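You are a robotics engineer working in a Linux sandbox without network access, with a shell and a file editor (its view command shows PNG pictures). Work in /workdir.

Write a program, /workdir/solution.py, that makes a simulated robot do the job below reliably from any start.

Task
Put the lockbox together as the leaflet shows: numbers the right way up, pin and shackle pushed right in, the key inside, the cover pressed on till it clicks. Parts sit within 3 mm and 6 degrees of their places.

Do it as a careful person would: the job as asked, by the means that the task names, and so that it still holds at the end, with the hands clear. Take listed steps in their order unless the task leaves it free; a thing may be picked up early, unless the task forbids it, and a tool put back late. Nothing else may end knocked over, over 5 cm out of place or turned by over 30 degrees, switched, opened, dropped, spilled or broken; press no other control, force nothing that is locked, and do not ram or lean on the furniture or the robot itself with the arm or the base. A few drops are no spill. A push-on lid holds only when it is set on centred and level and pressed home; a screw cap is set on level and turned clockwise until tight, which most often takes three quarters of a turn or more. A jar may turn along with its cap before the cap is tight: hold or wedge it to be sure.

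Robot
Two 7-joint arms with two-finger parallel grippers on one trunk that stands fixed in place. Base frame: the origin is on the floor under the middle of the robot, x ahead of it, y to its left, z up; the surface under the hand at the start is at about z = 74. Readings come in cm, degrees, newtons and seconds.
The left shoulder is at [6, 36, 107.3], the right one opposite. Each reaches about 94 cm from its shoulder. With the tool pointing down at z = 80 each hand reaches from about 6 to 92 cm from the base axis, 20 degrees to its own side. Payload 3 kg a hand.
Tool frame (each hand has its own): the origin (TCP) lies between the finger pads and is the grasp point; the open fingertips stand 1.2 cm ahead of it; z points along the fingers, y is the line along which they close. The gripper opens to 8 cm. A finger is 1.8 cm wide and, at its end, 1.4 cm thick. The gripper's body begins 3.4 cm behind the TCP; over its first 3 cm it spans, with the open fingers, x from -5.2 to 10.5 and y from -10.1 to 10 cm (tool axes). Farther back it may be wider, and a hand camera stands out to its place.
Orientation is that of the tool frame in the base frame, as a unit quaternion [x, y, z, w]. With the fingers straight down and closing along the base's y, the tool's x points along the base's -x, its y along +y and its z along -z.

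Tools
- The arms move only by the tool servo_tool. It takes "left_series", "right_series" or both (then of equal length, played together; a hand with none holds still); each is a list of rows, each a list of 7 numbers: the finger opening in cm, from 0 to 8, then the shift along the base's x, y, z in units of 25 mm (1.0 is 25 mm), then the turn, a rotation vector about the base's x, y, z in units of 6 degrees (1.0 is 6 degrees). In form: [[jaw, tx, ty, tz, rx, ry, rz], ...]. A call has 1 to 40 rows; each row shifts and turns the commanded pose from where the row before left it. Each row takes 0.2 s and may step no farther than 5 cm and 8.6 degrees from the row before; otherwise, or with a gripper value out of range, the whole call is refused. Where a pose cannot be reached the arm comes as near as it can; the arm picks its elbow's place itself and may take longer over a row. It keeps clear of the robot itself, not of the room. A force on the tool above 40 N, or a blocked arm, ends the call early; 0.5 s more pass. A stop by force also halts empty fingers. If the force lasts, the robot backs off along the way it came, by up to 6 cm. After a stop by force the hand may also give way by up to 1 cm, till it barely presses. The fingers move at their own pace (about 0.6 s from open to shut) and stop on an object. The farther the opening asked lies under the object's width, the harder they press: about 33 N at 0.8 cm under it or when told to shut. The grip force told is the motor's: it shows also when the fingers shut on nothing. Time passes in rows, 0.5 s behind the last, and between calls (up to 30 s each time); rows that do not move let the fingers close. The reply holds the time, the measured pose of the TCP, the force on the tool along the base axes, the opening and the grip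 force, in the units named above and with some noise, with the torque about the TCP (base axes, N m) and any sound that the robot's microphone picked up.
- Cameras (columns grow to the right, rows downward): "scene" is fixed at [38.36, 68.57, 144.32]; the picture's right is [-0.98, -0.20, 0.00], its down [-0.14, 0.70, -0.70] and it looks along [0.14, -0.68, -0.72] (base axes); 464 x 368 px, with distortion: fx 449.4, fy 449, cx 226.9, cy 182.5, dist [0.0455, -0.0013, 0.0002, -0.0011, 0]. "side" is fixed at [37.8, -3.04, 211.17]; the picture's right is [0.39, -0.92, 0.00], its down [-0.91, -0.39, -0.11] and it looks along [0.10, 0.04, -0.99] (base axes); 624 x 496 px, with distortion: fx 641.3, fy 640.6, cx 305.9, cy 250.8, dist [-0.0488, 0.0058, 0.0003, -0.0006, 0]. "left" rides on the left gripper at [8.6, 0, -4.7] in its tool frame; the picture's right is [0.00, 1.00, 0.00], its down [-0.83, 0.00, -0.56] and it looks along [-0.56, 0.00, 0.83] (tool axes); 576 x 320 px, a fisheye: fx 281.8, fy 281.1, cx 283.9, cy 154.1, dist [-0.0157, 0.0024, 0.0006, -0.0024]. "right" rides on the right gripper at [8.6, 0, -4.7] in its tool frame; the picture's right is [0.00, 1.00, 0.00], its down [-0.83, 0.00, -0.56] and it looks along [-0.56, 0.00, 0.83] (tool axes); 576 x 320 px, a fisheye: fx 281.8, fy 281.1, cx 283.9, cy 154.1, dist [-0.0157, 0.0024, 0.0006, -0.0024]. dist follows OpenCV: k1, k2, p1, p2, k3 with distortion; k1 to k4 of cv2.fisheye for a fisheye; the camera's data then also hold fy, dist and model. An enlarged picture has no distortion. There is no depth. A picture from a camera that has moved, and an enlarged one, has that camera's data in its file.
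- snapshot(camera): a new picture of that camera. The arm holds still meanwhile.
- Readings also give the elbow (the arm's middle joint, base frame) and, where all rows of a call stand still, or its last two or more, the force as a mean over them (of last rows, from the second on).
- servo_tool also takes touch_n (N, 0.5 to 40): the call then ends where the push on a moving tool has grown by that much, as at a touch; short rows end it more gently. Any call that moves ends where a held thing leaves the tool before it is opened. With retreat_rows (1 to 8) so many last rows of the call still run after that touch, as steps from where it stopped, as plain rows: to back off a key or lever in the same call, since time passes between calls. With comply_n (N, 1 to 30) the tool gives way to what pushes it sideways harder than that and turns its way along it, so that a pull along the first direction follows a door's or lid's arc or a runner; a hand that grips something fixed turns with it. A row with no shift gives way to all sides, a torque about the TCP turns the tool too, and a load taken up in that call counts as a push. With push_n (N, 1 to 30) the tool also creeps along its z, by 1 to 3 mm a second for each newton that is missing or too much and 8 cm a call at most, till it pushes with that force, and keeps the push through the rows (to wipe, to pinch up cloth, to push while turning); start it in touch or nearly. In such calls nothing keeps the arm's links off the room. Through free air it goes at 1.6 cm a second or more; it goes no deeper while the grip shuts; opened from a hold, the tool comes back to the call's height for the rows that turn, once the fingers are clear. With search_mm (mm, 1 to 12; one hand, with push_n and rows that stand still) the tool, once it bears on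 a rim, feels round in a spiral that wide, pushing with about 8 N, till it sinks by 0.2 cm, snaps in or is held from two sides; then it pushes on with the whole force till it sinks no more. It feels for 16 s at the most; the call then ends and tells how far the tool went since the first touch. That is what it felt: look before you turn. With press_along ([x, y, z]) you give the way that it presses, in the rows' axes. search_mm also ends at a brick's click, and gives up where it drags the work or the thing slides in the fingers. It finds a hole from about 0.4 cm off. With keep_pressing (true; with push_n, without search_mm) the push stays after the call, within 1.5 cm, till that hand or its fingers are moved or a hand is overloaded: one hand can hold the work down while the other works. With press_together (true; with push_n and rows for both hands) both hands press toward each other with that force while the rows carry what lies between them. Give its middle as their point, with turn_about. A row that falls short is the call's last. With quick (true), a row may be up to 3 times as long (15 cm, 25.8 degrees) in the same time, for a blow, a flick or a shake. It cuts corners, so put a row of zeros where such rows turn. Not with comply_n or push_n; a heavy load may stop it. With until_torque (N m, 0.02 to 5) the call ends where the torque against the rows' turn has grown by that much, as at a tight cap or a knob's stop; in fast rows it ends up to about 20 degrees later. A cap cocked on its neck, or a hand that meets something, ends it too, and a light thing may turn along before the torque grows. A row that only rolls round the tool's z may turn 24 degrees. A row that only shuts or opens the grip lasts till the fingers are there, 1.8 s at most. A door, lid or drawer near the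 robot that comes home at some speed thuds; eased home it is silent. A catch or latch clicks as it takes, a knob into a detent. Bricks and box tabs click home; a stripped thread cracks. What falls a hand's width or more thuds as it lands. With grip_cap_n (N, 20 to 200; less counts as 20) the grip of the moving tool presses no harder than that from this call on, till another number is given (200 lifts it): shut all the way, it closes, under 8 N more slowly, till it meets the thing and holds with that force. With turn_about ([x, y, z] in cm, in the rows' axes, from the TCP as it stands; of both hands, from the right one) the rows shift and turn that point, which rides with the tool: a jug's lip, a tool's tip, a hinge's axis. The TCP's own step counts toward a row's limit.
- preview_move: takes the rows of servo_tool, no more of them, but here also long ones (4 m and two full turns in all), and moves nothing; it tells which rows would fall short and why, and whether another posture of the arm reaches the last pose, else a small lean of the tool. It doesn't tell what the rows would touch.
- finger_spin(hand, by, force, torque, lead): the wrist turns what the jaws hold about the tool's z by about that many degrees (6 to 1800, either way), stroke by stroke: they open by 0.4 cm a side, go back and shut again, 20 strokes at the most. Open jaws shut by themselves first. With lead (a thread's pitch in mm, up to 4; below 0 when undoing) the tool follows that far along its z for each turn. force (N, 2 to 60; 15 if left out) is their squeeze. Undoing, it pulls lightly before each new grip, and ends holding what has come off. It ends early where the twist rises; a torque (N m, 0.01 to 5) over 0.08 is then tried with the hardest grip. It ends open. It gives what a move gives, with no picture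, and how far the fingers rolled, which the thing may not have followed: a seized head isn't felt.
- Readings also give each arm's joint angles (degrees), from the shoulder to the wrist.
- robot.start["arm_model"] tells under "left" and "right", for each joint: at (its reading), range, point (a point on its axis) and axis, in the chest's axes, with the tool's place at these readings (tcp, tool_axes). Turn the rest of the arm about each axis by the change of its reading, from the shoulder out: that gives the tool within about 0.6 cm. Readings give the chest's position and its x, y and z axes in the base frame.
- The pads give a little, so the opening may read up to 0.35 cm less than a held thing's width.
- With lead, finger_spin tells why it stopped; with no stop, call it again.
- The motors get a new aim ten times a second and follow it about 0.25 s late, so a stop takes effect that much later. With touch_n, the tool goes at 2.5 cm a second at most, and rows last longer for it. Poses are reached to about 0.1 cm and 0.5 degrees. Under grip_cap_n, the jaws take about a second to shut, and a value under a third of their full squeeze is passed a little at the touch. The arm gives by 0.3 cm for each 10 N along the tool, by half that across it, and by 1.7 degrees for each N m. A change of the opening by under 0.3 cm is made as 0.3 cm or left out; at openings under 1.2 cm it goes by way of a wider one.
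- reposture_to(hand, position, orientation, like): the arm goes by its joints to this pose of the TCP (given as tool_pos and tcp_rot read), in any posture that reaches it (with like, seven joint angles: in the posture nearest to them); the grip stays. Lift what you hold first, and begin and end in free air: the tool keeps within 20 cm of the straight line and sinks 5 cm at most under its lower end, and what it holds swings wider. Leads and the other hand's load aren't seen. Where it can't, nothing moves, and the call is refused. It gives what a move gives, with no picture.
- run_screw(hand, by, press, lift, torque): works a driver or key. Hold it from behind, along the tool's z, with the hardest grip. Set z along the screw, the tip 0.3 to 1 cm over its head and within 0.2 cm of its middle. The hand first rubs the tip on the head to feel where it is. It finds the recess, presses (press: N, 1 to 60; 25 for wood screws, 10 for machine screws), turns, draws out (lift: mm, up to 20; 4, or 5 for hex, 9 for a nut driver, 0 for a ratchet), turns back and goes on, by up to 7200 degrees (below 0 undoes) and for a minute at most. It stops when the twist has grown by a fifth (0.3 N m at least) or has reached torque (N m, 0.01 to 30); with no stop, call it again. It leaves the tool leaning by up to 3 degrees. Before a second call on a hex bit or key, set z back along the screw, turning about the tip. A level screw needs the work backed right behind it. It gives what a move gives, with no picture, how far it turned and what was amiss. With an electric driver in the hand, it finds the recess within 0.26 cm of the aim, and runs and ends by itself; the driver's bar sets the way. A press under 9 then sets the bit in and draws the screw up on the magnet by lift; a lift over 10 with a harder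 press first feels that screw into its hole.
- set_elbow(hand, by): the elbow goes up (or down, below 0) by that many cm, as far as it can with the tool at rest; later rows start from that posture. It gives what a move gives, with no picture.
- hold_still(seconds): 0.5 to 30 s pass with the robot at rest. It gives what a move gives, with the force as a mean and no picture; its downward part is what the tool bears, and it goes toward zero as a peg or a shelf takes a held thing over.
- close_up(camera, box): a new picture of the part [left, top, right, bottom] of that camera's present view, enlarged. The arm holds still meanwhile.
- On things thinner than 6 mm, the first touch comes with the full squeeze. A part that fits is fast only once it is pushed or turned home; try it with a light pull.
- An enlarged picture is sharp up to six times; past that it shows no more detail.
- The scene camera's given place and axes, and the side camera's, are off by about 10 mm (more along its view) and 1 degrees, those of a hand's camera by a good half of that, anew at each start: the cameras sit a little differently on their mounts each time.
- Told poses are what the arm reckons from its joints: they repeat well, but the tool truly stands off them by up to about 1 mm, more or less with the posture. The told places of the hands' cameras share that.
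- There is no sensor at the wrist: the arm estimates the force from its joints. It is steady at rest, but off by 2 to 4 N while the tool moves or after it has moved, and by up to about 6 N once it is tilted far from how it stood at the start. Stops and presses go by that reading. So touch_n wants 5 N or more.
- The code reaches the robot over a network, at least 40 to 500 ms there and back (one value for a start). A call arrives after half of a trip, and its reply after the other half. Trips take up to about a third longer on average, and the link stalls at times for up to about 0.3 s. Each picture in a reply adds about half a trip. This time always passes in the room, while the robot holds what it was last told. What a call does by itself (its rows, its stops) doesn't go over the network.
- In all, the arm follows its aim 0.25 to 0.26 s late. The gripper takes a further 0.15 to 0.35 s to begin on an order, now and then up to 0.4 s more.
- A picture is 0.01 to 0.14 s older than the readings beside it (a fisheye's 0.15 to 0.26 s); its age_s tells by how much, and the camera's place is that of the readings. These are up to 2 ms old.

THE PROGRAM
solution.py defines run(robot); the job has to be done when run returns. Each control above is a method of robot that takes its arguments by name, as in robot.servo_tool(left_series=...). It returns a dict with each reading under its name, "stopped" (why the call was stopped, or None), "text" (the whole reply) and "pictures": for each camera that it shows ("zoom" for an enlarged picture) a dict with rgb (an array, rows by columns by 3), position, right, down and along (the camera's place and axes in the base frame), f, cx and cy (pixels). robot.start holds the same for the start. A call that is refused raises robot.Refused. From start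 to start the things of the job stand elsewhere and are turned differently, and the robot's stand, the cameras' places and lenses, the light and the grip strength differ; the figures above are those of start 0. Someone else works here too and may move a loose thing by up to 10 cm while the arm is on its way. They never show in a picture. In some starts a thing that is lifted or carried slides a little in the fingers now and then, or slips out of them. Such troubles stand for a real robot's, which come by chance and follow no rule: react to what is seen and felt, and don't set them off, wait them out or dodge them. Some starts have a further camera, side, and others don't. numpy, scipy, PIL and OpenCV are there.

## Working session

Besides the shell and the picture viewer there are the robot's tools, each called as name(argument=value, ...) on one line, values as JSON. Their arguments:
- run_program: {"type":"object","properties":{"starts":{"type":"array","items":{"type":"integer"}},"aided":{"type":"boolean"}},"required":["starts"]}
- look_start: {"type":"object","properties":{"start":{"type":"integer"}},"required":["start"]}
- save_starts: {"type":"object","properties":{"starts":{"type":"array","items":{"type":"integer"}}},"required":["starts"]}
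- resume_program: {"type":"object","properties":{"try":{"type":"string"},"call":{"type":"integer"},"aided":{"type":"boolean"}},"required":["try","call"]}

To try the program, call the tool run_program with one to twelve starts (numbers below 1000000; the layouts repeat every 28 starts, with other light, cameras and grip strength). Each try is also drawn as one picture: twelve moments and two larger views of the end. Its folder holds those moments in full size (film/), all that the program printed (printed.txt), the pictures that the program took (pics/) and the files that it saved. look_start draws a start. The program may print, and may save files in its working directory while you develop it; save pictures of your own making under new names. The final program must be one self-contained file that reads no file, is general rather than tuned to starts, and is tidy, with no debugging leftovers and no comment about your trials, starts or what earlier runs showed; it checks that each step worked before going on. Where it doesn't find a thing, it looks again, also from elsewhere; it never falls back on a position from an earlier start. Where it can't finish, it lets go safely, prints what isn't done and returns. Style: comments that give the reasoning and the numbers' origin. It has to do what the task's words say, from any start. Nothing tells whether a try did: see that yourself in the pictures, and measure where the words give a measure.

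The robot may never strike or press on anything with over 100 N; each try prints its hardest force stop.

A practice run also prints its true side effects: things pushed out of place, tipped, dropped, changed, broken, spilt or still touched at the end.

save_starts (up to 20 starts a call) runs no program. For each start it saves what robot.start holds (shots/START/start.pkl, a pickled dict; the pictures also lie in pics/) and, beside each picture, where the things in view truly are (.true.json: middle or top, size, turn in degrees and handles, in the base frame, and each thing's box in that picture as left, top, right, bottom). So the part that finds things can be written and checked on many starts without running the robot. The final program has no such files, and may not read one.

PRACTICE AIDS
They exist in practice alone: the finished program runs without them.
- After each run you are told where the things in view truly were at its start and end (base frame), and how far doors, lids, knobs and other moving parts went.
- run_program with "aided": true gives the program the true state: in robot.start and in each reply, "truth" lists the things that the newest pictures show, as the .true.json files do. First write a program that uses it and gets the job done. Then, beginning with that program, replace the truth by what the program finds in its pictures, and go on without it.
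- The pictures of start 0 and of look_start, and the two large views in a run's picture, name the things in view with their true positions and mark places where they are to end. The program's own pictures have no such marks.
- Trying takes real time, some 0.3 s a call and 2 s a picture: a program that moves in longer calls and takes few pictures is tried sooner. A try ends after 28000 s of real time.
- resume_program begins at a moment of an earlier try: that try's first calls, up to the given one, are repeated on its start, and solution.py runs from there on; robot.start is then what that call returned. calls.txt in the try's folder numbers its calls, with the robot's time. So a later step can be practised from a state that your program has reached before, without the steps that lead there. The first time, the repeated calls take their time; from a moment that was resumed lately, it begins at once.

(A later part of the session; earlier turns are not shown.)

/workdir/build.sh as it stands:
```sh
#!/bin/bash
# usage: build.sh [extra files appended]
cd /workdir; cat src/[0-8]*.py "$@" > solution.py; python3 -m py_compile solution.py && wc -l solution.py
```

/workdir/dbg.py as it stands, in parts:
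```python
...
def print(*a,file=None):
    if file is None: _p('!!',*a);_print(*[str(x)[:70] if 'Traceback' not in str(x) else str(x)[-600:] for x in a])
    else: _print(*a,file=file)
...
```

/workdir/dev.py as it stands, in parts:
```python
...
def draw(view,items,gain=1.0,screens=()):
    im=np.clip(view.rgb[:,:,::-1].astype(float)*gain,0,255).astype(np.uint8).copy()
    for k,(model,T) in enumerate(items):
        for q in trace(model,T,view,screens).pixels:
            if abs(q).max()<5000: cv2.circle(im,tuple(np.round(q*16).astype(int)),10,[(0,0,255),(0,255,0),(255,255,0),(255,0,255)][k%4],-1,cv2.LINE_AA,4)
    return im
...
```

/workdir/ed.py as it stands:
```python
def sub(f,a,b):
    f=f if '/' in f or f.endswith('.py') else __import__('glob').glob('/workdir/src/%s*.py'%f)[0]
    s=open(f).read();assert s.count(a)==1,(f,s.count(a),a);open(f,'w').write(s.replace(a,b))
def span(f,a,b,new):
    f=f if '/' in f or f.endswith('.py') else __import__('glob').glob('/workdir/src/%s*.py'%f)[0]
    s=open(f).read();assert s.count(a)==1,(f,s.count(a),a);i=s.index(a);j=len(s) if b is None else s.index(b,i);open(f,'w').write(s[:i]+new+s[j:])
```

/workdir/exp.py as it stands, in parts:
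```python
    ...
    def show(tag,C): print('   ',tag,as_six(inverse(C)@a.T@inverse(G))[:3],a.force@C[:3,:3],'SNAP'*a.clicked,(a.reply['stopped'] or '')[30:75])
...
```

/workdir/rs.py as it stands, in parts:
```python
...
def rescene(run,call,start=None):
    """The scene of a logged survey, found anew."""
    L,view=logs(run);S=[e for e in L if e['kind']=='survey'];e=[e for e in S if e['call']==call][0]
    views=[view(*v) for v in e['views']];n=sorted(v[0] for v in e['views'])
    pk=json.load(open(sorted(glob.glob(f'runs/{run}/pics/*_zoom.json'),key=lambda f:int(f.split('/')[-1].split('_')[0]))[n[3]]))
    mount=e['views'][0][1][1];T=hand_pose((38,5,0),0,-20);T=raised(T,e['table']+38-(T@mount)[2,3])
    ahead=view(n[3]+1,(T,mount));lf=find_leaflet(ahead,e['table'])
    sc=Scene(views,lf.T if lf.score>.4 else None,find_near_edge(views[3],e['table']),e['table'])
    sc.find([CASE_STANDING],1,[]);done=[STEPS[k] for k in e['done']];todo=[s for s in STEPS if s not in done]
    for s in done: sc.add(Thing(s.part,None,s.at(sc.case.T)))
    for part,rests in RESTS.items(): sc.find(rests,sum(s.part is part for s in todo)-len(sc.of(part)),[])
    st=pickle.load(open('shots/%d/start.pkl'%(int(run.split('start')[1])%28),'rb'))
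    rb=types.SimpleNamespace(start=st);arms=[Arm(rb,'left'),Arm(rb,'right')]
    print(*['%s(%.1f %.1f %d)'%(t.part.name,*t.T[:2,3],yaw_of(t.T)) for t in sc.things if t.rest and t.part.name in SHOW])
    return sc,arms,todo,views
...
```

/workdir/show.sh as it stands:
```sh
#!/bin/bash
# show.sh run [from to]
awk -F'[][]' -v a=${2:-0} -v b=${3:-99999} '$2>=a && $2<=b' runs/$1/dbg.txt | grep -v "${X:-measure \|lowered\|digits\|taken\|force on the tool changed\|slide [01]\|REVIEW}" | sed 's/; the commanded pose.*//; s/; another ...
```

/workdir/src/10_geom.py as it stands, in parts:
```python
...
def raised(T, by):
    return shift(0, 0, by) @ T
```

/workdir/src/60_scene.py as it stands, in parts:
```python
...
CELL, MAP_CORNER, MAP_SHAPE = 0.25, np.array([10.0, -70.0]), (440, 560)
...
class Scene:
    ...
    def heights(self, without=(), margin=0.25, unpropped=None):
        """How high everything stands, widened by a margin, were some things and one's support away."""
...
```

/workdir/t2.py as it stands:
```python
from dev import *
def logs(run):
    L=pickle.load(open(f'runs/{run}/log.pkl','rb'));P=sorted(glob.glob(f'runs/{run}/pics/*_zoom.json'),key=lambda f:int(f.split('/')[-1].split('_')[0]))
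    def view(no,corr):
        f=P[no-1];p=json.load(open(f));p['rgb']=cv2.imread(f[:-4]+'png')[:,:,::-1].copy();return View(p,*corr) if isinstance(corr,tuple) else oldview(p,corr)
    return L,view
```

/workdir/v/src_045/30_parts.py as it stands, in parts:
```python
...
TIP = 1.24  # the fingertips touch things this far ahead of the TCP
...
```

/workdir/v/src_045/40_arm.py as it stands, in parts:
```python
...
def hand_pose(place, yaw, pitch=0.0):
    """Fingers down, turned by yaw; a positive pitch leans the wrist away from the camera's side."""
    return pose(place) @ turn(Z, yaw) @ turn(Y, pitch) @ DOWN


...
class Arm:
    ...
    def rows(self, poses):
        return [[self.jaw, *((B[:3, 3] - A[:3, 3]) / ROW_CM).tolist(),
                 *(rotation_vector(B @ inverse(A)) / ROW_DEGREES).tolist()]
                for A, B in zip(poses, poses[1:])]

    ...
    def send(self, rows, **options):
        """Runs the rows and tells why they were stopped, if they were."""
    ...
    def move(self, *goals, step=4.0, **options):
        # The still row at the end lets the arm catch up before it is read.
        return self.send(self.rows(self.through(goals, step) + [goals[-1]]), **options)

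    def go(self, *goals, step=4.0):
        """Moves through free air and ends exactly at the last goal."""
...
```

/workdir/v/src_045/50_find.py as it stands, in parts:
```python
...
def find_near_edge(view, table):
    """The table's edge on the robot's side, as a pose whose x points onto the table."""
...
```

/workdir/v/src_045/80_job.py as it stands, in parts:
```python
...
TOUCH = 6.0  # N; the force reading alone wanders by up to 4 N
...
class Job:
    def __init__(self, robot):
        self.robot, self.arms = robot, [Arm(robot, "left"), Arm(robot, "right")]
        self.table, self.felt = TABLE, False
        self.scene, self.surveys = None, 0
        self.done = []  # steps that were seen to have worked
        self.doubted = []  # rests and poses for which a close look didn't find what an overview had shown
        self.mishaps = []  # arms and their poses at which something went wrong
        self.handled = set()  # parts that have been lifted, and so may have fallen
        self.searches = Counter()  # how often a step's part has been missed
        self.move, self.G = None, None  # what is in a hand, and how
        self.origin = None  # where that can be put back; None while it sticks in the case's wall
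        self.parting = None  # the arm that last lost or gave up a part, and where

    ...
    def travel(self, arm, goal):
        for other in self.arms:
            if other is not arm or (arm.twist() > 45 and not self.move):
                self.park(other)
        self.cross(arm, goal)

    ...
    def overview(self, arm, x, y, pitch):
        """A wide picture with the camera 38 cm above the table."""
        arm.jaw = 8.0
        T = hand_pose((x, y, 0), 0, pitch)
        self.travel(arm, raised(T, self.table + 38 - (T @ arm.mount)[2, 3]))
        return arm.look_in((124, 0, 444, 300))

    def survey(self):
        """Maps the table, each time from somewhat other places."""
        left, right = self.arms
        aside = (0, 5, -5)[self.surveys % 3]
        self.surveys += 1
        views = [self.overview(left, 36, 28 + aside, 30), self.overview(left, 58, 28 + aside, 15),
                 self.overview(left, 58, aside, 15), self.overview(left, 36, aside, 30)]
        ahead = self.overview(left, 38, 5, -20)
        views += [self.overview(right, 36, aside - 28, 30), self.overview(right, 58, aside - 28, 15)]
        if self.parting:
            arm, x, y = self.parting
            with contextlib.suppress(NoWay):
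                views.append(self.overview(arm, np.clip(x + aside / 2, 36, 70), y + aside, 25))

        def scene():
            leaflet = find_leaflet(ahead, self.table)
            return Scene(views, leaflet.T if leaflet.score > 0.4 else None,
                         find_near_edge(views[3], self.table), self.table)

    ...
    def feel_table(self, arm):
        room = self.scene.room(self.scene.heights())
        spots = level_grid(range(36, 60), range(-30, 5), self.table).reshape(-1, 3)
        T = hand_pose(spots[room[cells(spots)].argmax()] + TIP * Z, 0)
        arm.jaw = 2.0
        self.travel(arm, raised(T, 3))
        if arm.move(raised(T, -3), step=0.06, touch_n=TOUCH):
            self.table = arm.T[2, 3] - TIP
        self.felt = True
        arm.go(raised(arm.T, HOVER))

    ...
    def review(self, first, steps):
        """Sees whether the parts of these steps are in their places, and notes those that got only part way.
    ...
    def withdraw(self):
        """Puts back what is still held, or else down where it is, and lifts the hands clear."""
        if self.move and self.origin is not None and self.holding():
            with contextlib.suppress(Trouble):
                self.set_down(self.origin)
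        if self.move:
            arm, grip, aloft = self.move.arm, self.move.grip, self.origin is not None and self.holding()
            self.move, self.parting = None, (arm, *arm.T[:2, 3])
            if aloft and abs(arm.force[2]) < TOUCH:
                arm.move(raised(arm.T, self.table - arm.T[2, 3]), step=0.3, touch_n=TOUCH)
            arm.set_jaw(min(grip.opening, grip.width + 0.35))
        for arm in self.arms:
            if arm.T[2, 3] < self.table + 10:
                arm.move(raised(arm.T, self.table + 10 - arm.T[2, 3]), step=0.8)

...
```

```bash
cd /workdir; X="measure case\|digits\|taken\|slide [01]\|REVIEW\|unwound\|review.*True\|review wheel\|lowered\|force on the tool changed" W=190 ./show.sh 046_start52 | head -110; grep "40 N" runs/046*/dbg.txt | cut -c1-120
```

```text
[12] 11s cal left 0.98 [ 0.13  0.02 -1.84 -0.24 -0.69 -0.44]
[20] 16s cal right 0.96 [ 0.03 -0.08  1.04  0.15  0.4  -0.44]
[64] 72s table 74.010 [1.7 0.7 3. ]
[64] 72s SURVEY case(54.9 1.9 129) key(77.0 -3.2 -49) pin(72.1 -40.0 165) shackle(79.5 -18.2 -116) wheel(74.6 8.6 4) wheel(78.8 -27.3 -6) wheel(47.9 -25.3 91)
[64] 72s PLAN wheel 1 : wheel at [ 47.9 -25.3] 91, right arm, cost 0.4 (grip 0 lean 0) 
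[69] 94s   measure wheel 1.00 [-0.06  0.16  0.01 -2.26]
[69] 94s PLAN wheel 1 : wheel at [ 47.7 -25.3] -91, right arm, cost 0.4 (grip 0 lean 0) 
[74] 103s   measure wheel 0.99 [ 0.   -0.   -0.   -0.24]
[77] 105s   measure wheel 0.98 [-0.01  0.    0.   -0.29]
[89] 122s   held wheel 0.78 [ 0.   -0.   -0.02  0.    0.29 -0.24]
[103] 143s PLAN wheel 2 : wheel at [ 78.8 -27.3] -6, right arm, cost 0.6 (grip 0 lean 0) 
[108] 150s   measure wheel 1.00 [ 0.07 -0.09  0.01 -4.67]
[108] 150s PLAN wheel 2 : wheel at [ 78.9 -27.4] 168, right arm, cost 0.6 (grip 0 lean 0) 
[111] 152s   measure wheel 0.92 [0.02 0.01 0.04 0.43]
[123] 174s   held wheel 0.84 [ 0.05 -0.   -0.01  0.    0.09  0.54]
[136] 188s PLAN wheel 3 : wheel at [74.6  8.6] 4, left arm, cost -0.4 (grip 0 lean 0) -> [72.62  3.58] 4
[226] 318s   FALLEN wheel 0.36 3 [73.53  7.55 74.64] [11.  1.] off [ 0.07 -0.23 -0.92]
[226] 318s !! the wheel isn't where it was seen; looking again
[289] 385s SURVEY case(54.8 1.8 129) key(77.2 -3.1 -46) pin(72.1 -40.1 165) shackle(79.5 -18.3 -116) wheel(79.2 26.2 139)
[289] 385s PLAN wheel 3 : wheel at [79.2 26.2] 139, left arm, cost 0.5 (grip 0 lean 0) 
[299] 410s   measure wheel 0.21 [-0.03 -0.63  0.   -1.45]
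[299] 410s !! the wheel isn't where it was seen; looking again
[371] 508s   FALLEN wheel 0.24 3 [73.33  8.3  76.17] [ 78. -12.] off [-0.54  0.81  1.56]
[371] 508s !! the wheel isn't where it was seen; looking again
[445] 608s   FALLEN wheel 0.92 3 [73.42  7.59 75.55] [0. 0.] off [-0.05 -0.09 -0.01]
[445] 608s SURVEY case(55.0 1.8 129) cover(81.6 17.2 18) key(77.0 -3.3 -48) pin(72.1 -40.1 165) shackle(79.5 -18.3 -116) wheel(73.4 7.6 -4)
[445] 608s PLAN wheel 3 : wheel at [73.4  7.6] -4, left arm, cost -0.5 (grip 0 lean 0) -> [72.42  3.59] -4
[529] 726s   FALLEN wheel 0.94 3 [73.07  7.13 75.55] [0. 1.] off [-0.17 -0.04 -0.01]
[529] 726s SURVEY case(54.9 1.8 129) key(77.3 -3.2 -46) pin(72.1 -40.0 165) shackle(79.5 -18.3 -116) wheel(73.1 7.1 -4)
[529] 726s PLAN wheel 3 : wheel at [73.1  7.1] -4, left arm, cost 1.7 (grip 1 lean 0) -> [44.  4.] -34
[532] 729s   measure wheel 0.98 [ 0.01 -0.01  0.   -0.08]
[532] 729s PLAN wheel 3 : wheel at [73.1  7.1] 175, left arm, cost 1.7 (grip 1 lean 0) -> [44.  4.] 175
[536] 733s   measure wheel 0.97 [ 0.01 -0.04  0.   -0.08]
[551] 759s PLAN wheel 3 : wheel at [44.  4.] 175, left arm, cost 0.2 (grip 0 lean 0) 
[556] 764s   measure wheel 0.99 [-0.03 -0.92 -0.   -0.07]
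[560] 768s   measure wheel 0.99 [0.01 0.02 0.02 0.04]
[573] 786s   held wheel 0.90 [-0.01 -0.    0.02  0.   -0.39 -0.01]
[588] 806s PLAN pin : pin at [ 72.1 -40. ] 165, right arm, cost 0.4 (grip 0 lean 0) 
[596] 829s   measure pin 0.97 [-0.06 -0.07 -0.    0.16]
[600] 832s   measure pin 0.97 [-0.03 -0.   -0.   -0.06]
[614] 856s   held pin 0.96 [ 0.06 -0.01 -0.05 -0.01  0.34  0.54]
[630] 877s   slide_home True [-0.16 -0.14  0.02  0.56  0.04 -0.07] [-5.1  3.8  1.1]
[640] 885s PLAN shackle : shackle at [ 79.5 -18.3] -116, right arm, cost 0.5 (grip 0 lean 0) 
[650] 905s   measure shackle 0.59 [ 0.   -0.11  0.    0.3 ]
[654] 909s   measure shackle 0.55 [ 0.02  0.01  0.02 -0.25]
[665] 928s   held shackle 0.97 [ 0.05  0.01 -0.04  0.38  0.04  0.24]
[678] 944s   slide_home True [-0.03  0.04 -0.07  0.25  0.03 -0.02] [-6.5 -4.1  3.3]
[691] 955s PLAN key : key at [77.3 -3.2] -46, right arm, cost 0.8 (grip 0 lean 0) 
[695] 965s   measure key 0.75 [-0.2  -0.17 -0.   -0.24]
[699] 968s   measure key 0.77 [ 0.02  0.02  0.   -0.02]
[710] 985s   held key 0.89 [ 0.09 -0.   -0.08  0.08 -0.16 -0.02]
[725] 1001s   measure key 0.85 [ 0.01 -0.04  0.   -0.11]
[783] 1057s   measure key 0.84 [ 0.02 -0.05  0.   -0.21]
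[783] 1057s SURVEY case(55.2 2.0 129) cover(83.3 11.8 20)
[783] 1057s PLAN cover : none
[783] 1057s !! there is no way to get at the cover; looking again
[832] 1111s   measure key 0.85 [-0.01 -0.05  0.   -0.19]
[832] 1111s SURVEY case(55.1 2.0 129) cover(81.5 17.2 18)
[832] 1111s PLAN cover : cover at [81.5 17.2] 18, left arm, cost 3.8 (grip 3 lean 12) -> [46. 12.] 108
[841] 1130s   measure cover 0.43 [-0.32  0.68  0.08  1.54  1.    1.87]
[841] 1130s !! the cover isn't where it was seen; looking again
[892] 1185s   measure key 0.85 [ 0.01 -0.05  0.   -0.15]
[892] 1185s SURVEY case(55.2 2.0 129) cover(79.0 23.2 57)
[892] 1185s PLAN cover : none
[892] 1185s !! there is no way to get at the cover; looking again
[971] 1286s   measure key 0.75 [ 0.28 -0.08 -0.    1.14]
[971] 1286s SURVEY case(42.1 5.9 -50) cover(81.1 12.5 179)
[971] 1286s PLAN cover : cover at [81.1 12.5] 179, left arm, cost 2.2 (grip 1 lean 11) -> [54.  0.] 149
[980] 1304s   measure cover 0.21 [  0.37  -0.87  -1.04 -26.22  29.72   3.87]
[980] 1304s !! the cover isn't where it was seen; looking again
[1028] 1356s   measure key 0.75 [ 0.28 -0.09  0.    1.15]
[1028] 1356s SURVEY case(42.2 5.9 -50) cover(80.2 20.1 -158)
[1028] 1356s PLAN cover : cover at [80.2 20.1] -158, left arm, cost 2.1 (grip 1 lean 12) -> [58. 18.] -143
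[1037] 1372s   measure cover 0.96 [-0.05 -0.01 -0.18  1.   -0.15 -0.83]
[1041] 1376s   measure cover 0.90 [0.05 0.01 0.03 0.07 0.04 0.  ]
[1058] 1404s PLAN cover : cover at [58. 18.] -143, left arm, cost 0.1 (grip 0 lean 0) 
[1063] 1408s   measure cover 0.98 [ 0.05  0.01 -0.43  4.52  0.01 -0.08]
[1067] 1412s   measure cover 0.94 [ 0.03  0.02  0.07 -0.05  0.25  0.12]
[1078] 1432s   held cover 0.87 [ 0.07 -0.03 -0.02 -0.04  0.13 -0.16]
[1089] 1454s   press_on True [-0.01  0.03 -0.01] [-2.3  0.7 -1.2]
[1098] 1469s   measure cover 0.71 [-0.05 -0.02 -0.    0.06]
[1102] 1475s !! the lockbox is together
[1102] 1475s real 732s pics 245
runs/046_start51/dbg.txt:[61] 73s    stop stopped in row 12 (right hand): the force on the tool passed its limit at 40 N
```

```bash
cd /workdir && cat > ov.py <<'E'
from rs import *
run,call,ks=sys.argv[1],int(sys.argv[2]),[int(k) for k in sys.argv[3:]]
sc,arms,todo,views=rescene(run,call)
ims=[]
for k in ks:
    o=sc.overviews[k];im=draw(o.view,[(t.part.edges,t.T) for t in sc.things]);im2=o.view.rgb[:,:,::-1].copy();im2[o.tints['dark']]=(255,0,0);im2[o.tints['wood']]=(0,160,255);im2[~o.untaken]//=2
    ims.append(np.vstack([cv2.resize(im,(560,525)),cv2.resize(im2,(560,525))]))
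h=sc.heights();im=np.zeros(MAP_SHAPE+(3,),np.uint8);im[sc.bare]=(200,200,200);k=h>74
im[k]=cv2.applyColorMap(np.uint8(np.clip((h-74)*30,0,255)),cv2.COLORMAP_JET)[k];im=np.ascontiguousarray(im[::-1,::-1])
ims.append(np.vstack([cv2.resize(im,(560,525)),np.zeros((525,560,3),np.uint8)]))
cv2.imwrite('v/a.png',np.hstack(ims))
E
OMP_NUM_THREADS=1 python3 ov.py 046_start52 64 1 2
```

```text
case(54.9 1.9 129) key(77.0 -3.2 -49) pin(72.1 -40.0 165) shackle(79.5 -18.2 -116) wheel(74.6 8.6 4) wheel(78.8 -27.3 -6) wheel(47.9 -25.3 91)
```

View /workdir/v/a.png

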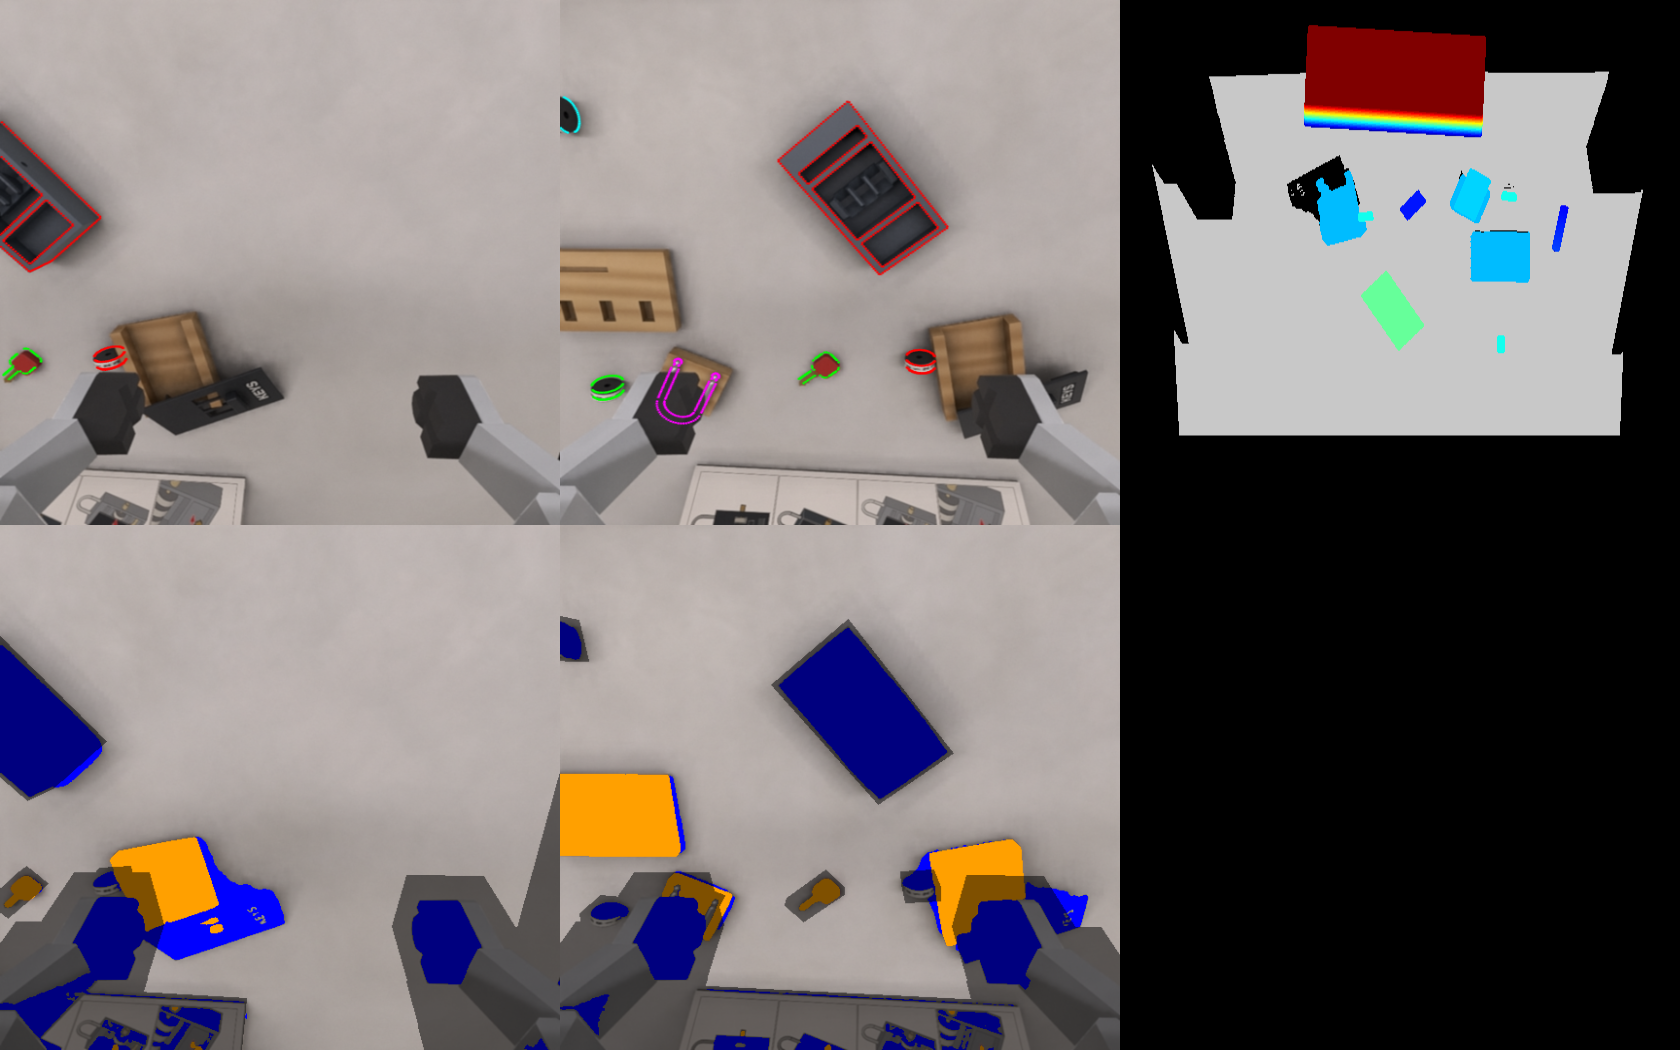

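```bash
cd /workdir && python3 - <<'E'
from ed import *
span('80','''        views = [self.overview(left, 36, 28''','''        def scene():''','''        near, ahead = self.overview(left, 36, aside, 30), self.overview(left, 38, 5, -20)
        places = [(left, 58, 0, 15), (left, 70, 17, 8), (left, 58, 28, 15), (left, 36, 28, 30),
                  (right, 36, -28, 30), (right, 58, -28, 15), (right, 70, -17, 8), *self.parting]
        views = [near]
        for arm, x, y, pitch in places:
            with contextlib.suppress(NoWay):
                views.append(self.overview(arm, x, y + aside, pitch))

''')
sub('80','''            return Scene(views, leaflet.T if leaflet.score > 0.4 else None,
                         find_near_edge(views[3], self.table), self.table)''','''            return Scene(views, leaflet.T if leaflet.score > 0.4 else None,
                         find_near_edge(near, self.table), self.table)''')
sub('80','''        self.parting = None  # the arm that last lost or gave up a part, and where''','''        self.parting = []  # a further overview, of where a hand last lost or gave up a part''')
sub('80','''self.move, self.parting = None, (arm, *arm.T[:2, 3])''','''self.move, self.parting = None, [(arm, np.clip(arm.T[0, 3], 36, 70), arm.T[1, 3], 25)]''')
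sub('rs.py',"ahead=view(n[3]+1,(T,mount))","new=int(run[:3])>46;ahead=view(n[0 if new else 3]+1,(T,mount))")
sub('rs.py',"find_near_edge(views[3]","find_near_edge(views[0 if new else 3]")
E
cat > x1.py <<'E'

def run(robot):
    arm=Arm(robot,'right')
    out=[]
    for name,jaw,pitch,step,kw in (('a',2,0,.06,{}),('shut',0,0,.06,{}),('lean',2,35,.06,{}),('slow',2,0,.02,{}),('fast',2,0,.3,{}),('push',2,0,0,{})):
        res=[]
        for k in range(7):
            T=hand_pose((30+1.3*k,-8-2*k,74+TIP*math.cos(math.radians(pitch))+.9*math.sin(math.radians(pitch))),0,pitch);arm.jaw=jaw
            arm.go(raised(T,1.0));arm.go(raised(T,.4+.013*k))
            if step: s=arm.move(raised(T,-.4 if step<.1 else -1),step=step,touch_n=6) or ''
            else: s=arm.send(arm.rows([arm.T]*16),push_n=6) or ''
            res.append('%s%.2f'%('!' if '40 N' in s else '' if s else '~',arm.T[2,3]-T[2,3]))
            arm.go(raised(arm.T,1))
        print(name,*res)
E
./build.sh x1.py
```

```text
2105 solution.py
```

run_program(starts=[51,0], aided=true)

```text
start 51: the program ran to its end; ended at 478 s after 349 calls; force stops 5, the hardest at 40 N; side effects: none; picture: runs/047_start51/film.png
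truly, at the start (base frame, cm): lockbox case middle [65.1, 14.2, 75.9], turned -102.0 degrees; number wheel middle [40.4, 8.1, 75.5], turned -80.0 degrees; number wheel middle [51.6, 17.8, 75.5], turned -99.0 degrees; number wheel middle [45.2, -13.5, 75.5], turned -128.0 degrees; axle pin middle [63.8, -20.2, 74.5], turned 16.0 degrees; steel shackle middle [76.4, -6.7, 76.2], turned -60.0 degrees; door key middle [41.3, 27.7, 74.5], turned -176.0 degrees; lockbox cover middle [65.0, 37.3, 76.5], turned 46.0 degrees; cover rest block middle [63.1, 41.4, 75.2], turned -56.0 degrees; leaflet middle [86.7, 23.4, 87.3], turned -90.0 degrees; shackle block middle [75.3, -7.3, 74.9], turned -60.0 degrees; wheel holder middle [56.0, -5.0, 74.8], turned -90.0 degrees
truly, at the end (base frame, cm): lockbox case middle [65.1, 14.2, 75.9], turned -102.0 degrees; number wheel middle [40.4, 8.1, 75.5], turned -80.0 degrees; number wheel middle [51.6, 17.8, 75.5], turned -99.0 degrees; number wheel middle [45.2, -13.5, 75.5], turned -128.0 degrees; axle pin middle [63.8, -20.2, 74.5], turned 16.0 degrees; steel shackle middle [76.4, -6.7, 76.2], turned -60.0 degrees; door key middle [41.3, 27.7, 74.5], turned -176.0 degrees; lockbox cover middle [65.0, 37.3, 76.5], turned 46.0 degrees; wheel holder middle [56.0, -5.0, 74.8], turned -90.0 degrees; cover rest block middle [63.1, 41.4, 75.2], turned -56.0 degrees; leaflet middle [86.7, 23.4, 87.3], turned -90.0 degrees; shackle block middle [75.3, -7.3, 74.9], turned -60.0 degrees
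a 0.00 -0.01 -0.01 0.00 0.01 0.02 !0.01
shut 0.00 -0.01 0.01 0.00 0.02 0.01 0.00
lean 0.01 -0.02 -0.01 -0.02 -0.01 -0.00 -0.03
slow 0.01 0.03 0.01 0.02 0.02 -0.01 0.00
fast !0.02 !0.00 !0.00 0.00 0.00 0.03 0.00
push ~-0.01 ~0.00 ~-0.01 !-0.01 ~0.00 ~0.01 ~0.01

start 0: the program ran to its end; ended at 435 s after 337 calls; force stops 5, the hardest at 40 N; side effects: none; picture: runs/047_start0/film.png
truly, at the start (base frame, cm): lockbox case middle [60.7, 0.2, 75.9], turned 89.0 degrees; number wheel middle [49.8, -18.0, 75.5], turned -166.0 degrees; number wheel middle [44.5, -7.4, 75.5], turned -142.0 degrees; number wheel middle [57.9, 15.0, 75.5], turned -71.0 degrees; axle pin middle [59.7, -18.5, 75.5], turned -91.0 degrees; steel shackle middle [76.9, -18.9, 76.2], turned -68.0 degrees; door key middle [45.2, 4.3, 74.5], turned 174.0 degrees; lockbox cover middle [53.1, 33.0, 76.2], turned -178.0 degrees; cover rest block middle [54.1, 27.2, 75.2], turned -91.0 degrees; leaflet middle [85.3, 12.0, 87.3], turned -89.0 degrees; wheel holder middle [62.6, -14.4, 74.8], turned -91.0 degrees; shackle block middle [75.6, -19.4, 74.9], turned -68.0 degrees
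truly, at the end (base frame, cm): lockbox case middle [60.7, 0.2, 75.9], turned 89.0 degrees; number wheel middle [49.8, -18.0, 75.5], turned -166.0 degrees; number wheel middle [44.5, -7.4, 75.5], turned -142.0 degrees; number wheel middle [57.9, 15.0, 75.5], turned -71.0 degrees; axle pin middle [59.7, -18.5, 75.5], turned -91.0 degrees; steel shackle middle [76.9, -18.9, 76.2], turned -68.0 degrees; door key middle [45.2, 4.3, 74.5], turned 174.0 degrees; lockbox cover middle [53.1, 33.0, 76.2], turned -178.0 degrees; wheel holder middle [62.6, -14.4, 74.8], turned -91.0 degrees; cover rest block middle [54.1, 27.2, 75.2], turned -91.0 degrees; leaflet middle [85.3, 12.0, 87.3], turned -89.0 degrees; shackle block middle [75.6, -19.4, 74.9], turned -68.0 degrees
a -0.03 -0.01 0.02 0.00 0.00 !0.01 0.00
shut !-0.01 -0.01 -0.01 -0.02 -0.03 -0.02 -0.01
lean -0.02 -0.01 0.01 -0.01 -0.00 -0.00 -0.02
slow 0.00 -0.03 -0.01 -0.01 0.00 -0.02 0.00
fast -0.01 -0.01 !-0.01 0.00 0.01 0.00 !0.01
push ~-0.03 ~-0.01 !0.00 ~-0.02 ~-0.01 ~-0.02 ~-0.03
```

```bash
cd /workdir && python3 - <<'E'
from ed import *
sub('80','''        self.travel(arm, raised(T, 3))
        if arm.move(raised(T, -3), step=0.06, touch_n=TOUCH):''','''        self.travel(arm, raised(T, 2.5))
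        # Bare fingertips and the table hardly give, so they meet at only 1 mm a second.
        if arm.move(raised(T, -2.5), step=0.02, touch_n=TOUCH):''')
E
./build.sh dbg.py
```

```text
2209 solution.py
```

run_program(starts=[80,57,58,59,60,61])

```text
start 80: the program ran to its end; ended at 1367 s after 829 calls; force stops 0; side effects: none; picture: runs/048_start80/film.png
truly, at the start (base frame, cm): lockbox case middle [54.8, 1.9, 75.9], turned 129.0 degrees; number wheel middle [74.5, 8.5, 75.5], turned -174.0 degrees; number wheel middle [47.7, -25.3, 75.5], turned -91.0 degrees; number wheel middle [78.9, -27.2, 75.5], turned 169.0 degrees; axle pin middle [72.2, -39.9, 74.5], turned 166.0 degrees; steel shackle middle [79.3, -18.1, 76.2], turned -116.0 degrees; door key middle [77.0, -3.0, 74.5], turned -48.0 degrees; lockbox cover middle [80.1, 20.2, 76.2], turned -160.0 degrees; cover rest block middle [75.6, 15.2, 75.2], turned -78.0 degrees; wheel holder middle [66.0, -25.0, 74.8], turned -90.0 degrees; shackle block middle [78.1, -17.5, 74.9], turned -116.0 degrees
truly, at the end (base frame, cm): lockbox case middle [55.2, 2.0, 75.9], turned 130.0 degrees; number wheel middle [53.9, 3.3, 76.8], turned 130.0 degrees; number wheel middle [55.1, 1.9, 76.8], turned 130.0 degrees; number wheel middle [56.1, 0.5, 76.9], turned 130.0 degrees; axle pin middle [54.4, 2.6, 76.9], turned 130.0 degrees; steel shackle middle [48.7, -3.3, 76.0], turned 130.0 degrees; door key middle [59.1, 5.3, 76.5], turned 129.0 degrees; lockbox cover middle [55.2, 2.0, 77.9], turned 130.0 degrees
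the right hand has lost what it held; looking again
the right hand has lost what it held; looking again
the right hand has lost what it held; looking again
the lockbox is together

start 57: the program ran to its end; ended at 866 s after 618 calls; force stops 0; side effects: none; picture: runs/048_start57/film.png
truly, at the start (base frame, cm): lockbox case middle [69.4, 14.2, 75.9], turned 99.0 degrees; number wheel middle [68.0, 2.6, 75.5], turned -168.0 degrees; number wheel middle [62.6, 4.3, 75.5], turned -151.0 degrees; number wheel middle [71.3, -17.5, 75.5], turned 58.0 degrees; axle pin middle [40.6, -11.6, 74.5], turned 48.0 degrees; steel shackle middle [76.7, -5.0, 76.2], turned -77.0 degrees; door key middle [55.1, 24.1, 74.5], turned -18.0 degrees; lockbox cover middle [52.2, 30.1, 75.6], turned 22.0 degrees; wheel holder middle [61.0, -15.0, 74.8], turned -90.0 degrees; shackle block middle [75.5, -5.3, 74.9], turned -77.0 degrees; cover rest block middle [67.0, 29.0, 75.2], turned -90.0 degrees
truly, at the end (base frame, cm): lockbox case middle [44.2, -0.1, 75.9], turned 99.0 degrees; number wheel middle [43.7, 1.6, 76.8], turned 99.0 degrees; number wheel middle [44.3, -1.9, 76.9], turned 99.0 degrees; number wheel middle [44.0, -0.2, 76.9], turned 99.0 degrees; axle pin middle [43.9, 0.7, 76.9], turned 99.0 degrees; steel shackle middle [35.9, -1.5, 76.0], turned 99.0 degrees; door key middle [49.2, 0.6, 76.5], turned 99.0 degrees; lockbox cover middle [44.2, -0.1, 77.9], turned 99.0 degrees
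the case isn't where it was seen; looking again
the lockbox is together

start 58: the program ran to its end; ended at 676 s after 416 calls; force stops 0; side effects: none; picture: runs/048_start58/film.png
truly, at the start (base frame, cm): lockbox case middle [64.4, 7.2, 75.9], turned -59.0 degrees; number wheel middle [37.1, 3.4, 75.5], turned -150.0 degrees; number wheel middle [50.9, 9.8, 75.5], turned -157.0 degrees; number wheel middle [41.7, -15.0, 75.5], turned 178.0 degrees; axle pin middle [54.8, -28.9, 74.5], turned 93.0 degrees; steel shackle middle [70.5, -12.2, 76.2], turned -99.0 degrees; door key middle [50.3, 16.5, 74.5], turned 67.0 degrees; lockbox cover middle [63.4, 20.9, 75.2], turned 79.0 degrees; cover rest block middle [62.0, 34.0, 75.2], turned -90.0 degrees; shackle block middle [69.2, -12.0, 74.9], turned -99.0 degrees; wheel holder middle [56.0, -10.0, 74.8], turned -90.0 degrees; leaflet middle [88.7, 14.2, 87.3], turned -93.0 degrees
truly, at the end (base frame, cm): lockbox case middle [33.7, -10.1, 75.9], turned -14.0 degrees; number wheel middle [31.9, -9.4, 76.8], turned -14.0 degrees; number wheel middle [35.4, -10.3, 76.8], turned -14.0 degrees; number wheel middle [33.7, -9.9, 76.8], turned -14.0 degrees; axle pin middle [34.6, -10.0, 76.9], turned -14.0 degrees; steel shackle middle [35.7, -1.9, 76.0], turned -14.0 degrees; door key middle [32.4, -15.1, 76.5], turned -14.0 degrees; lockbox cover middle [33.7, -10.1, 77.9], turned -14.0 degrees; cover rest block middle [62.0, 34.0, 75.2], turned -90.0 degrees
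the lockbox is together

start 59: the program ran to its end; ended at 739 s after 505 calls; force stops 0; side effects: none; picture: runs/048_start59/film.png
truly, at the start (base frame, cm): lockbox case middle [78.0, 6.8, 75.9], turned -64.0 degrees; number wheel middle [72.5, 17.1, 75.5], turned 87.0 degrees; number wheel middle [70.8, -25.5, 75.5], turned 99.0 degrees; number wheel middle [53.8, -7.1, 75.5], turned -175.0 degrees; axle pin middle [47.1, -20.7, 74.5], turned 31.0 degrees; steel shackle middle [82.3, -12.4, 76.2], turned -117.0 degrees; door key middle [53.6, 1.4, 74.5], turned -147.0 degrees; lockbox cover middle [69.7, 28.2, 76.4], turned -1.0 degrees; wheel holder middle [66.0, -15.0, 74.8], turned -90.0 degrees
truly, at the end (base frame, cm): lockbox case middle [42.1, 0.1, 75.9], turned -154.0 degrees; number wheel middle [40.5, -0.9, 76.9], turned -154.0 degrees; number wheel middle [42.2, -0.1, 76.8], turned -154.0 degrees; number wheel middle [43.7, 0.7, 76.9], turned -154.0 degrees; axle pin middle [41.4, -0.5, 76.9], turned -154.0 degrees; steel shackle middle [45.7, -7.5, 76.0], turned -154.0 degrees; door key middle [39.8, 4.7, 76.5], turned -154.0 degrees; lockbox cover middle [42.1, 0.1, 77.9], turned -154.0 degrees
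there is no way to get at the shackle; looking again
the lockbox is together

start 60: the program ran to its end; ended at 925 s after 562 calls; force stops 0; side effects: none; picture: runs/048_start60/film.png
truly, at the start (base frame, cm): lockbox case middle [40.5, -6.0, 75.9], turned 37.0 degrees; number wheel middle [64.5, 6.1, 75.5], turned -132.0 degrees; number wheel middle [43.6, -21.0, 75.5], turned -7.0 degrees; number wheel middle [53.6, -27.7, 75.5], turned 116.0 degrees; axle pin middle [52.9, -16.3, 75.5], turned -82.0 degrees; steel shackle middle [70.7, -8.3, 76.2], turned -91.0 degrees; door key middle [45.3, 14.4, 74.5], turned -152.0 degrees; lockbox cover middle [63.2, 24.6, 76.5], turned 8.0 degrees; cover rest block middle [67.7, 26.8, 75.2], turned -96.0 degrees; wheel holder middle [55.2, -11.8, 74.8], turned -82.0 degrees; shackle block middle [69.3, -8.3, 74.9], turned -91.0 degrees; leaflet middle [89.1, 2.1, 87.3], turned -87.0 degrees
truly, at the end (base frame, cm): lockbox case middle [40.6, -6.2, 75.9], turned 37.0 degrees; number wheel middle [40.4, -6.0, 76.8], turned 37.0 degrees; number wheel middle [41.9, -4.9, 76.9], turned 37.0 degrees; number wheel middle [39.0, -7.1, 76.9], turned 37.0 degrees; axle pin middle [41.1, -5.5, 76.9], turned 37.0 degrees; steel shackle middle [35.5, 0.6, 76.0], turned 37.0 degrees; door key middle [43.7, -10.1, 76.5], turned 37.0 degrees; lockbox cover middle [40.6, -6.2, 77.9], turned 37.0 degrees
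the lockbox is together

start 61: the program ran to its end; ended at 611 s after 431 calls; force stops 0; side effects: none; picture: runs/048_start61/film.png
truly, at the start (base frame, cm): lockbox case middle [63.2, 16.8, 75.9], turned 180.0 degrees; number wheel middle [61.5, -28.3, 75.5], turned -144.0 degrees; number wheel middle [78.0, -9.3, 75.5], turned 82.0 degrees; number wheel middle [62.1, 5.2, 75.5], turned 179.0 degrees; axle pin middle [52.2, -30.5, 74.5], turned -78.0 degrees; steel shackle middle [88.1, -23.4, 76.2], turned -75.0 degrees; door key middle [76.3, 11.7, 74.5], turned 48.0 degrees; lockbox cover middle [76.6, 26.3, 76.5], turned -86.0 degrees; wheel holder middle [71.0, -20.0, 74.8], turned -90.0 degrees; cover rest block middle [76.6, 26.3, 75.2], turned -86.0 degrees
truly, at the end (base frame, cm): lockbox case middle [44.1, 0.5, 75.9], turned -166.0 degrees; number wheel middle [45.9, 0.8, 76.8], turned -166.0 degrees; number wheel middle [42.4, -0.1, 76.8], turned -166.0 degrees; number wheel middle [44.2, 0.3, 76.8], turned -166.0 degrees; axle pin middle [43.3, 0.1, 76.9], turned -166.0 degrees; steel shackle middle [46.2, -7.7, 76.0], turned -166.0 degrees; door key middle [42.8, 5.4, 76.5], turned -167.0 degrees; lockbox cover middle [44.1, 0.5, 77.9], turned -166.0 degrees
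the lockbox is together
```

```bash
cd /workdir; cat > brief.sh <<'E'
#!/bin/bash
X="measure \|held .* \[\|digits\|taken\|slide [01]\|REVIEW\|unwound\|review.*True\|review.*False\|lowered\|force on the tool changed\| cal \|slide_home True\|press_on True" W=${W:-175} ./show.sh "$@" | uniq -f2
E
chmod +x brief.sh; ./brief.sh 048_start59 | grep -B3 -A6 "no way"; echo; ./brief.sh 048_start80 | cut -c1-170; echo; ./brief.sh 048_start60 | cut -c1-120
```

```text
[202] 297s PLAN wheel 3 : wheel at [72.4 17.1] 87, left arm, cost 0.4 (grip 0 lean 0) 
[240] 354s PLAN pin : pin at [ 46.9 -20.6] 31, left arm, cost 0.4 (grip 0 lean 0) 
[285] 415s PLAN shackle : none
[285] 415s !! there is no way to get at the shackle; looking again
[338] 474s SURVEY case(42.0 -0.1 -154) cover(69.6 28.2 -1) key(53.4 1.4 -147) shackle(82.5 -12.3 -116)
[338] 474s PLAN shackle : shackle at [ 82.5 -12.3] -116, right arm, cost 2.5 (grip 1 lean 11) -> [ 36. -12.] 33
[359] 523s PLAN shackle : shackle at [ 36. -12.] 33, left arm, cost 0.2 (grip 0 lean 0) 
[410] 596s PLAN key : key at [53.4  1.4] -147, right arm, cost 0.2 (grip 0 lean 0) 
[452] 649s PLAN cover : cover at [69.6 28.2] -1, left arm, cost 0.2 (grip 0 lean 18) 
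[505] 739s !! the lockbox is together

[75] 114s table 74.020 [ 1.2 -0.1  0. ]
[75] 114s SURVEY case(54.8 1.9 129) cover(80.3 20.2 -159) key(77.1 -3.1 -46) pin(72.2 -40.0 165) shackle(79.6 -18.2 -116) wheel(74.4 8.6 8) wheel(78.9 -27.2 172) wheel(47
[75] 114s PLAN wheel 1 : wheel at [ 47.7 -25.2] 86, right arm, cost 0.4 (grip 0 lean 0) 
[80] 141s PLAN wheel 1 : wheel at [ 47.7 -25.3] -91, right arm, cost 0.4 (grip 0 lean 0) 
[99] 170s !! the right hand has lost what it held; looking again
[201] 324s   FALLEN wheel 0.87 3 [74.52  8.54 75.5 ] [-0. -0.] off [ 0.09 -0.03 -0.07]
[201] 324s SURVEY case(54.8 1.9 129) cover(80.1 20.2 -159) key(77.0 -3.1 -46) pin(72.4 -39.9 165) shackle(79.5 -18.2 -116) wheel(48.2 -26.5 48) wheel(74.5 8.5 6) wheel(78
[201] 324s PLAN wheel 1 : wheel at [ 78.9 -27.2] 172, right arm, cost 0.6 (grip 0 lean 0) 
[210] 342s PLAN wheel 1 : wheel at [ 78.9 -27.3] 168, right arm, cost 0.6 (grip 0 lean 0) 
[244] 399s PLAN wheel 2 : wheel at [ 48.2 -26.5] 48, right arm, cost 1.1 (grip 1 lean 47) -> [ 48. -12.] -56
[265] 443s PLAN wheel 2 : wheel at [ 48. -12.] -56, right arm, cost 0.3 (grip 0 lean 0) 
[269] 452s PLAN wheel 2 : wheel at [ 48.7 -11.8] 123, right arm, cost 0.2 (grip 0 lean 0) 
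[306] 507s PLAN wheel 3 : wheel at [74.5  8.5] 6, left arm, cost 1.0 (grip 0 lean 0) -> [78.52  4.54] 6
[389] 633s SURVEY case(54.7 1.9 129) key(77.0 -3.1 -47) pin(72.1 -39.9 165) shackle(79.5 -18.1 -116) wheel(78.0 6.6 8)
[389] 633s PLAN wheel 3 : wheel at [78.   6.6] 8, left arm, cost 0.6 (grip 0 lean 0) 
[399] 668s PLAN wheel 3 : wheel at [78.1  6.6] -173, left arm, cost 0.6 (grip 0 lean 0) 
[431] 718s PLAN pin : pin at [ 72.1 -39.9] 165, right arm, cost 0.4 (grip 0 lean 0) 
[450] 758s !! the right hand has lost what it held; looking again
[527] 859s SURVEY case(54.8 1.9 129) cover(80.0 20.2 -159) key(77.1 -3.1 -47) pin(72.3 -40.1 166) shackle(79.6 -18.1 -116)
[527] 859s PLAN pin : pin at [ 72.3 -40.1] 166, right arm, cost 0.4 (grip 0 lean 0) 
[549] 912s !! the right hand has lost what it held; looking again
[622] 1014s SURVEY case(54.8 1.9 129) cover(80.2 20.3 -159) key(77.1 -3.0 -46) pin(50.0 -26.1 152) shackle(79.6 -18.1 -116)
[622] 1014s PLAN pin : pin at [ 50.  -26.1] 152, right arm, cost 0.4 (grip 0 lean 0) 
[670] 1094s PLAN shackle : shackle at [ 79.6 -18.1] -116, right arm, cost 0.5 (grip 0 lean 0) 
[717] 1166s PLAN key : key at [77.1 -3. ] -46, right arm, cost 0.8 (grip 0 lean 0) 
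[758] 1223s PLAN cover : cover at [80.2 20.3] -159, left arm, cost 1.8 (grip 1 lean 12) -> [46. 12.] -39
[786] 1281s PLAN cover : cover at [46. 12.] -39, left arm, cost 0.3 (grip 0 lean 0) 
[829] 1367s !! the lockbox is together
[829] 1367s real 588s pics 175

[81] 129s table 74.020 [ 0.6 -0.4  0.9]
[81] 129s SURVEY case(40.6 -6.0 37) cover(63.2 24.6 7) key(45.4 14.5 -152) pin(53.3 -16.2 -83) shackle(71.5 -7.9 -91) wh
[81] 129s PLAN wheel 1 : wheel at [ 53.8 -27.8] 115, right arm, cost 0.3 (grip 0 lean 0) 
[86] 160s PLAN wheel 1 : wheel at [ 53.6 -27.8] 115, right arm, cost 0.3 (grip 0 lean 0) 
[116] 209s PLAN wheel 2 : wheel at [64.5  6.1] 49, left arm, cost 0.3 (grip 0 lean 0) 
[124] 224s PLAN wheel 2 : wheel at [64.5  6.1] -131, left arm, cost 0.3 (grip 0 lean 0) 
[159] 285s PLAN wheel 3 : wheel at [ 43.9 -21.2] 171, left arm, cost 0.3 (grip 0 lean 0) 
[164] 294s PLAN wheel 3 : wheel at [ 43.6 -21. ] -7, left arm, cost 0.3 (grip 0 lean 0) 
[195] 341s PLAN pin : pin at [ 53.3 -16.2] -83, right arm, cost 0.1 (grip 0 lean 3) 
[249] 424s PLAN shackle : shackle at [71.5 -7.9] -91, right arm, cost -0.5 (grip 0 lean 0) -> [71.55  1.08] -91
[342] 574s   FALLEN shackle 0.57 3 [70.99 -0.85 74.5 ] [1. 1.] off [ 0.06 -0.17  0.09]
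[342] 574s SURVEY case(40.7 -6.0 36) cover(63.2 24.6 7) key(45.4 14.5 -151) shackle(71.0 -0.8 -76)
[342] 574s PLAN shackle : shackle at [71.  -0.8] -76, left arm, cost -1.2 (grip 0 lean 0) -> [69.99  3.15] -76
[428] 705s SURVEY case(40.5 -6.0 37) cover(63.2 24.6 7) key(45.4 14.4 -151) shackle(69.9 2.9 -79)
[428] 705s PLAN shackle : shackle at [69.9  2.9] -79, right arm, cost 0.6 (grip 0 lean 0) 
[475] 784s PLAN key : key at [45.4 14.4] -151, left arm, cost 0.3 (grip 0 lean 0) 
[520] 850s PLAN cover : cover at [63.2 24.6] 7, left arm, cost 0.2 (grip 0 lean 1) 
[562] 925s !! the lockbox is together
[562] 925s real 422s pics 122
```

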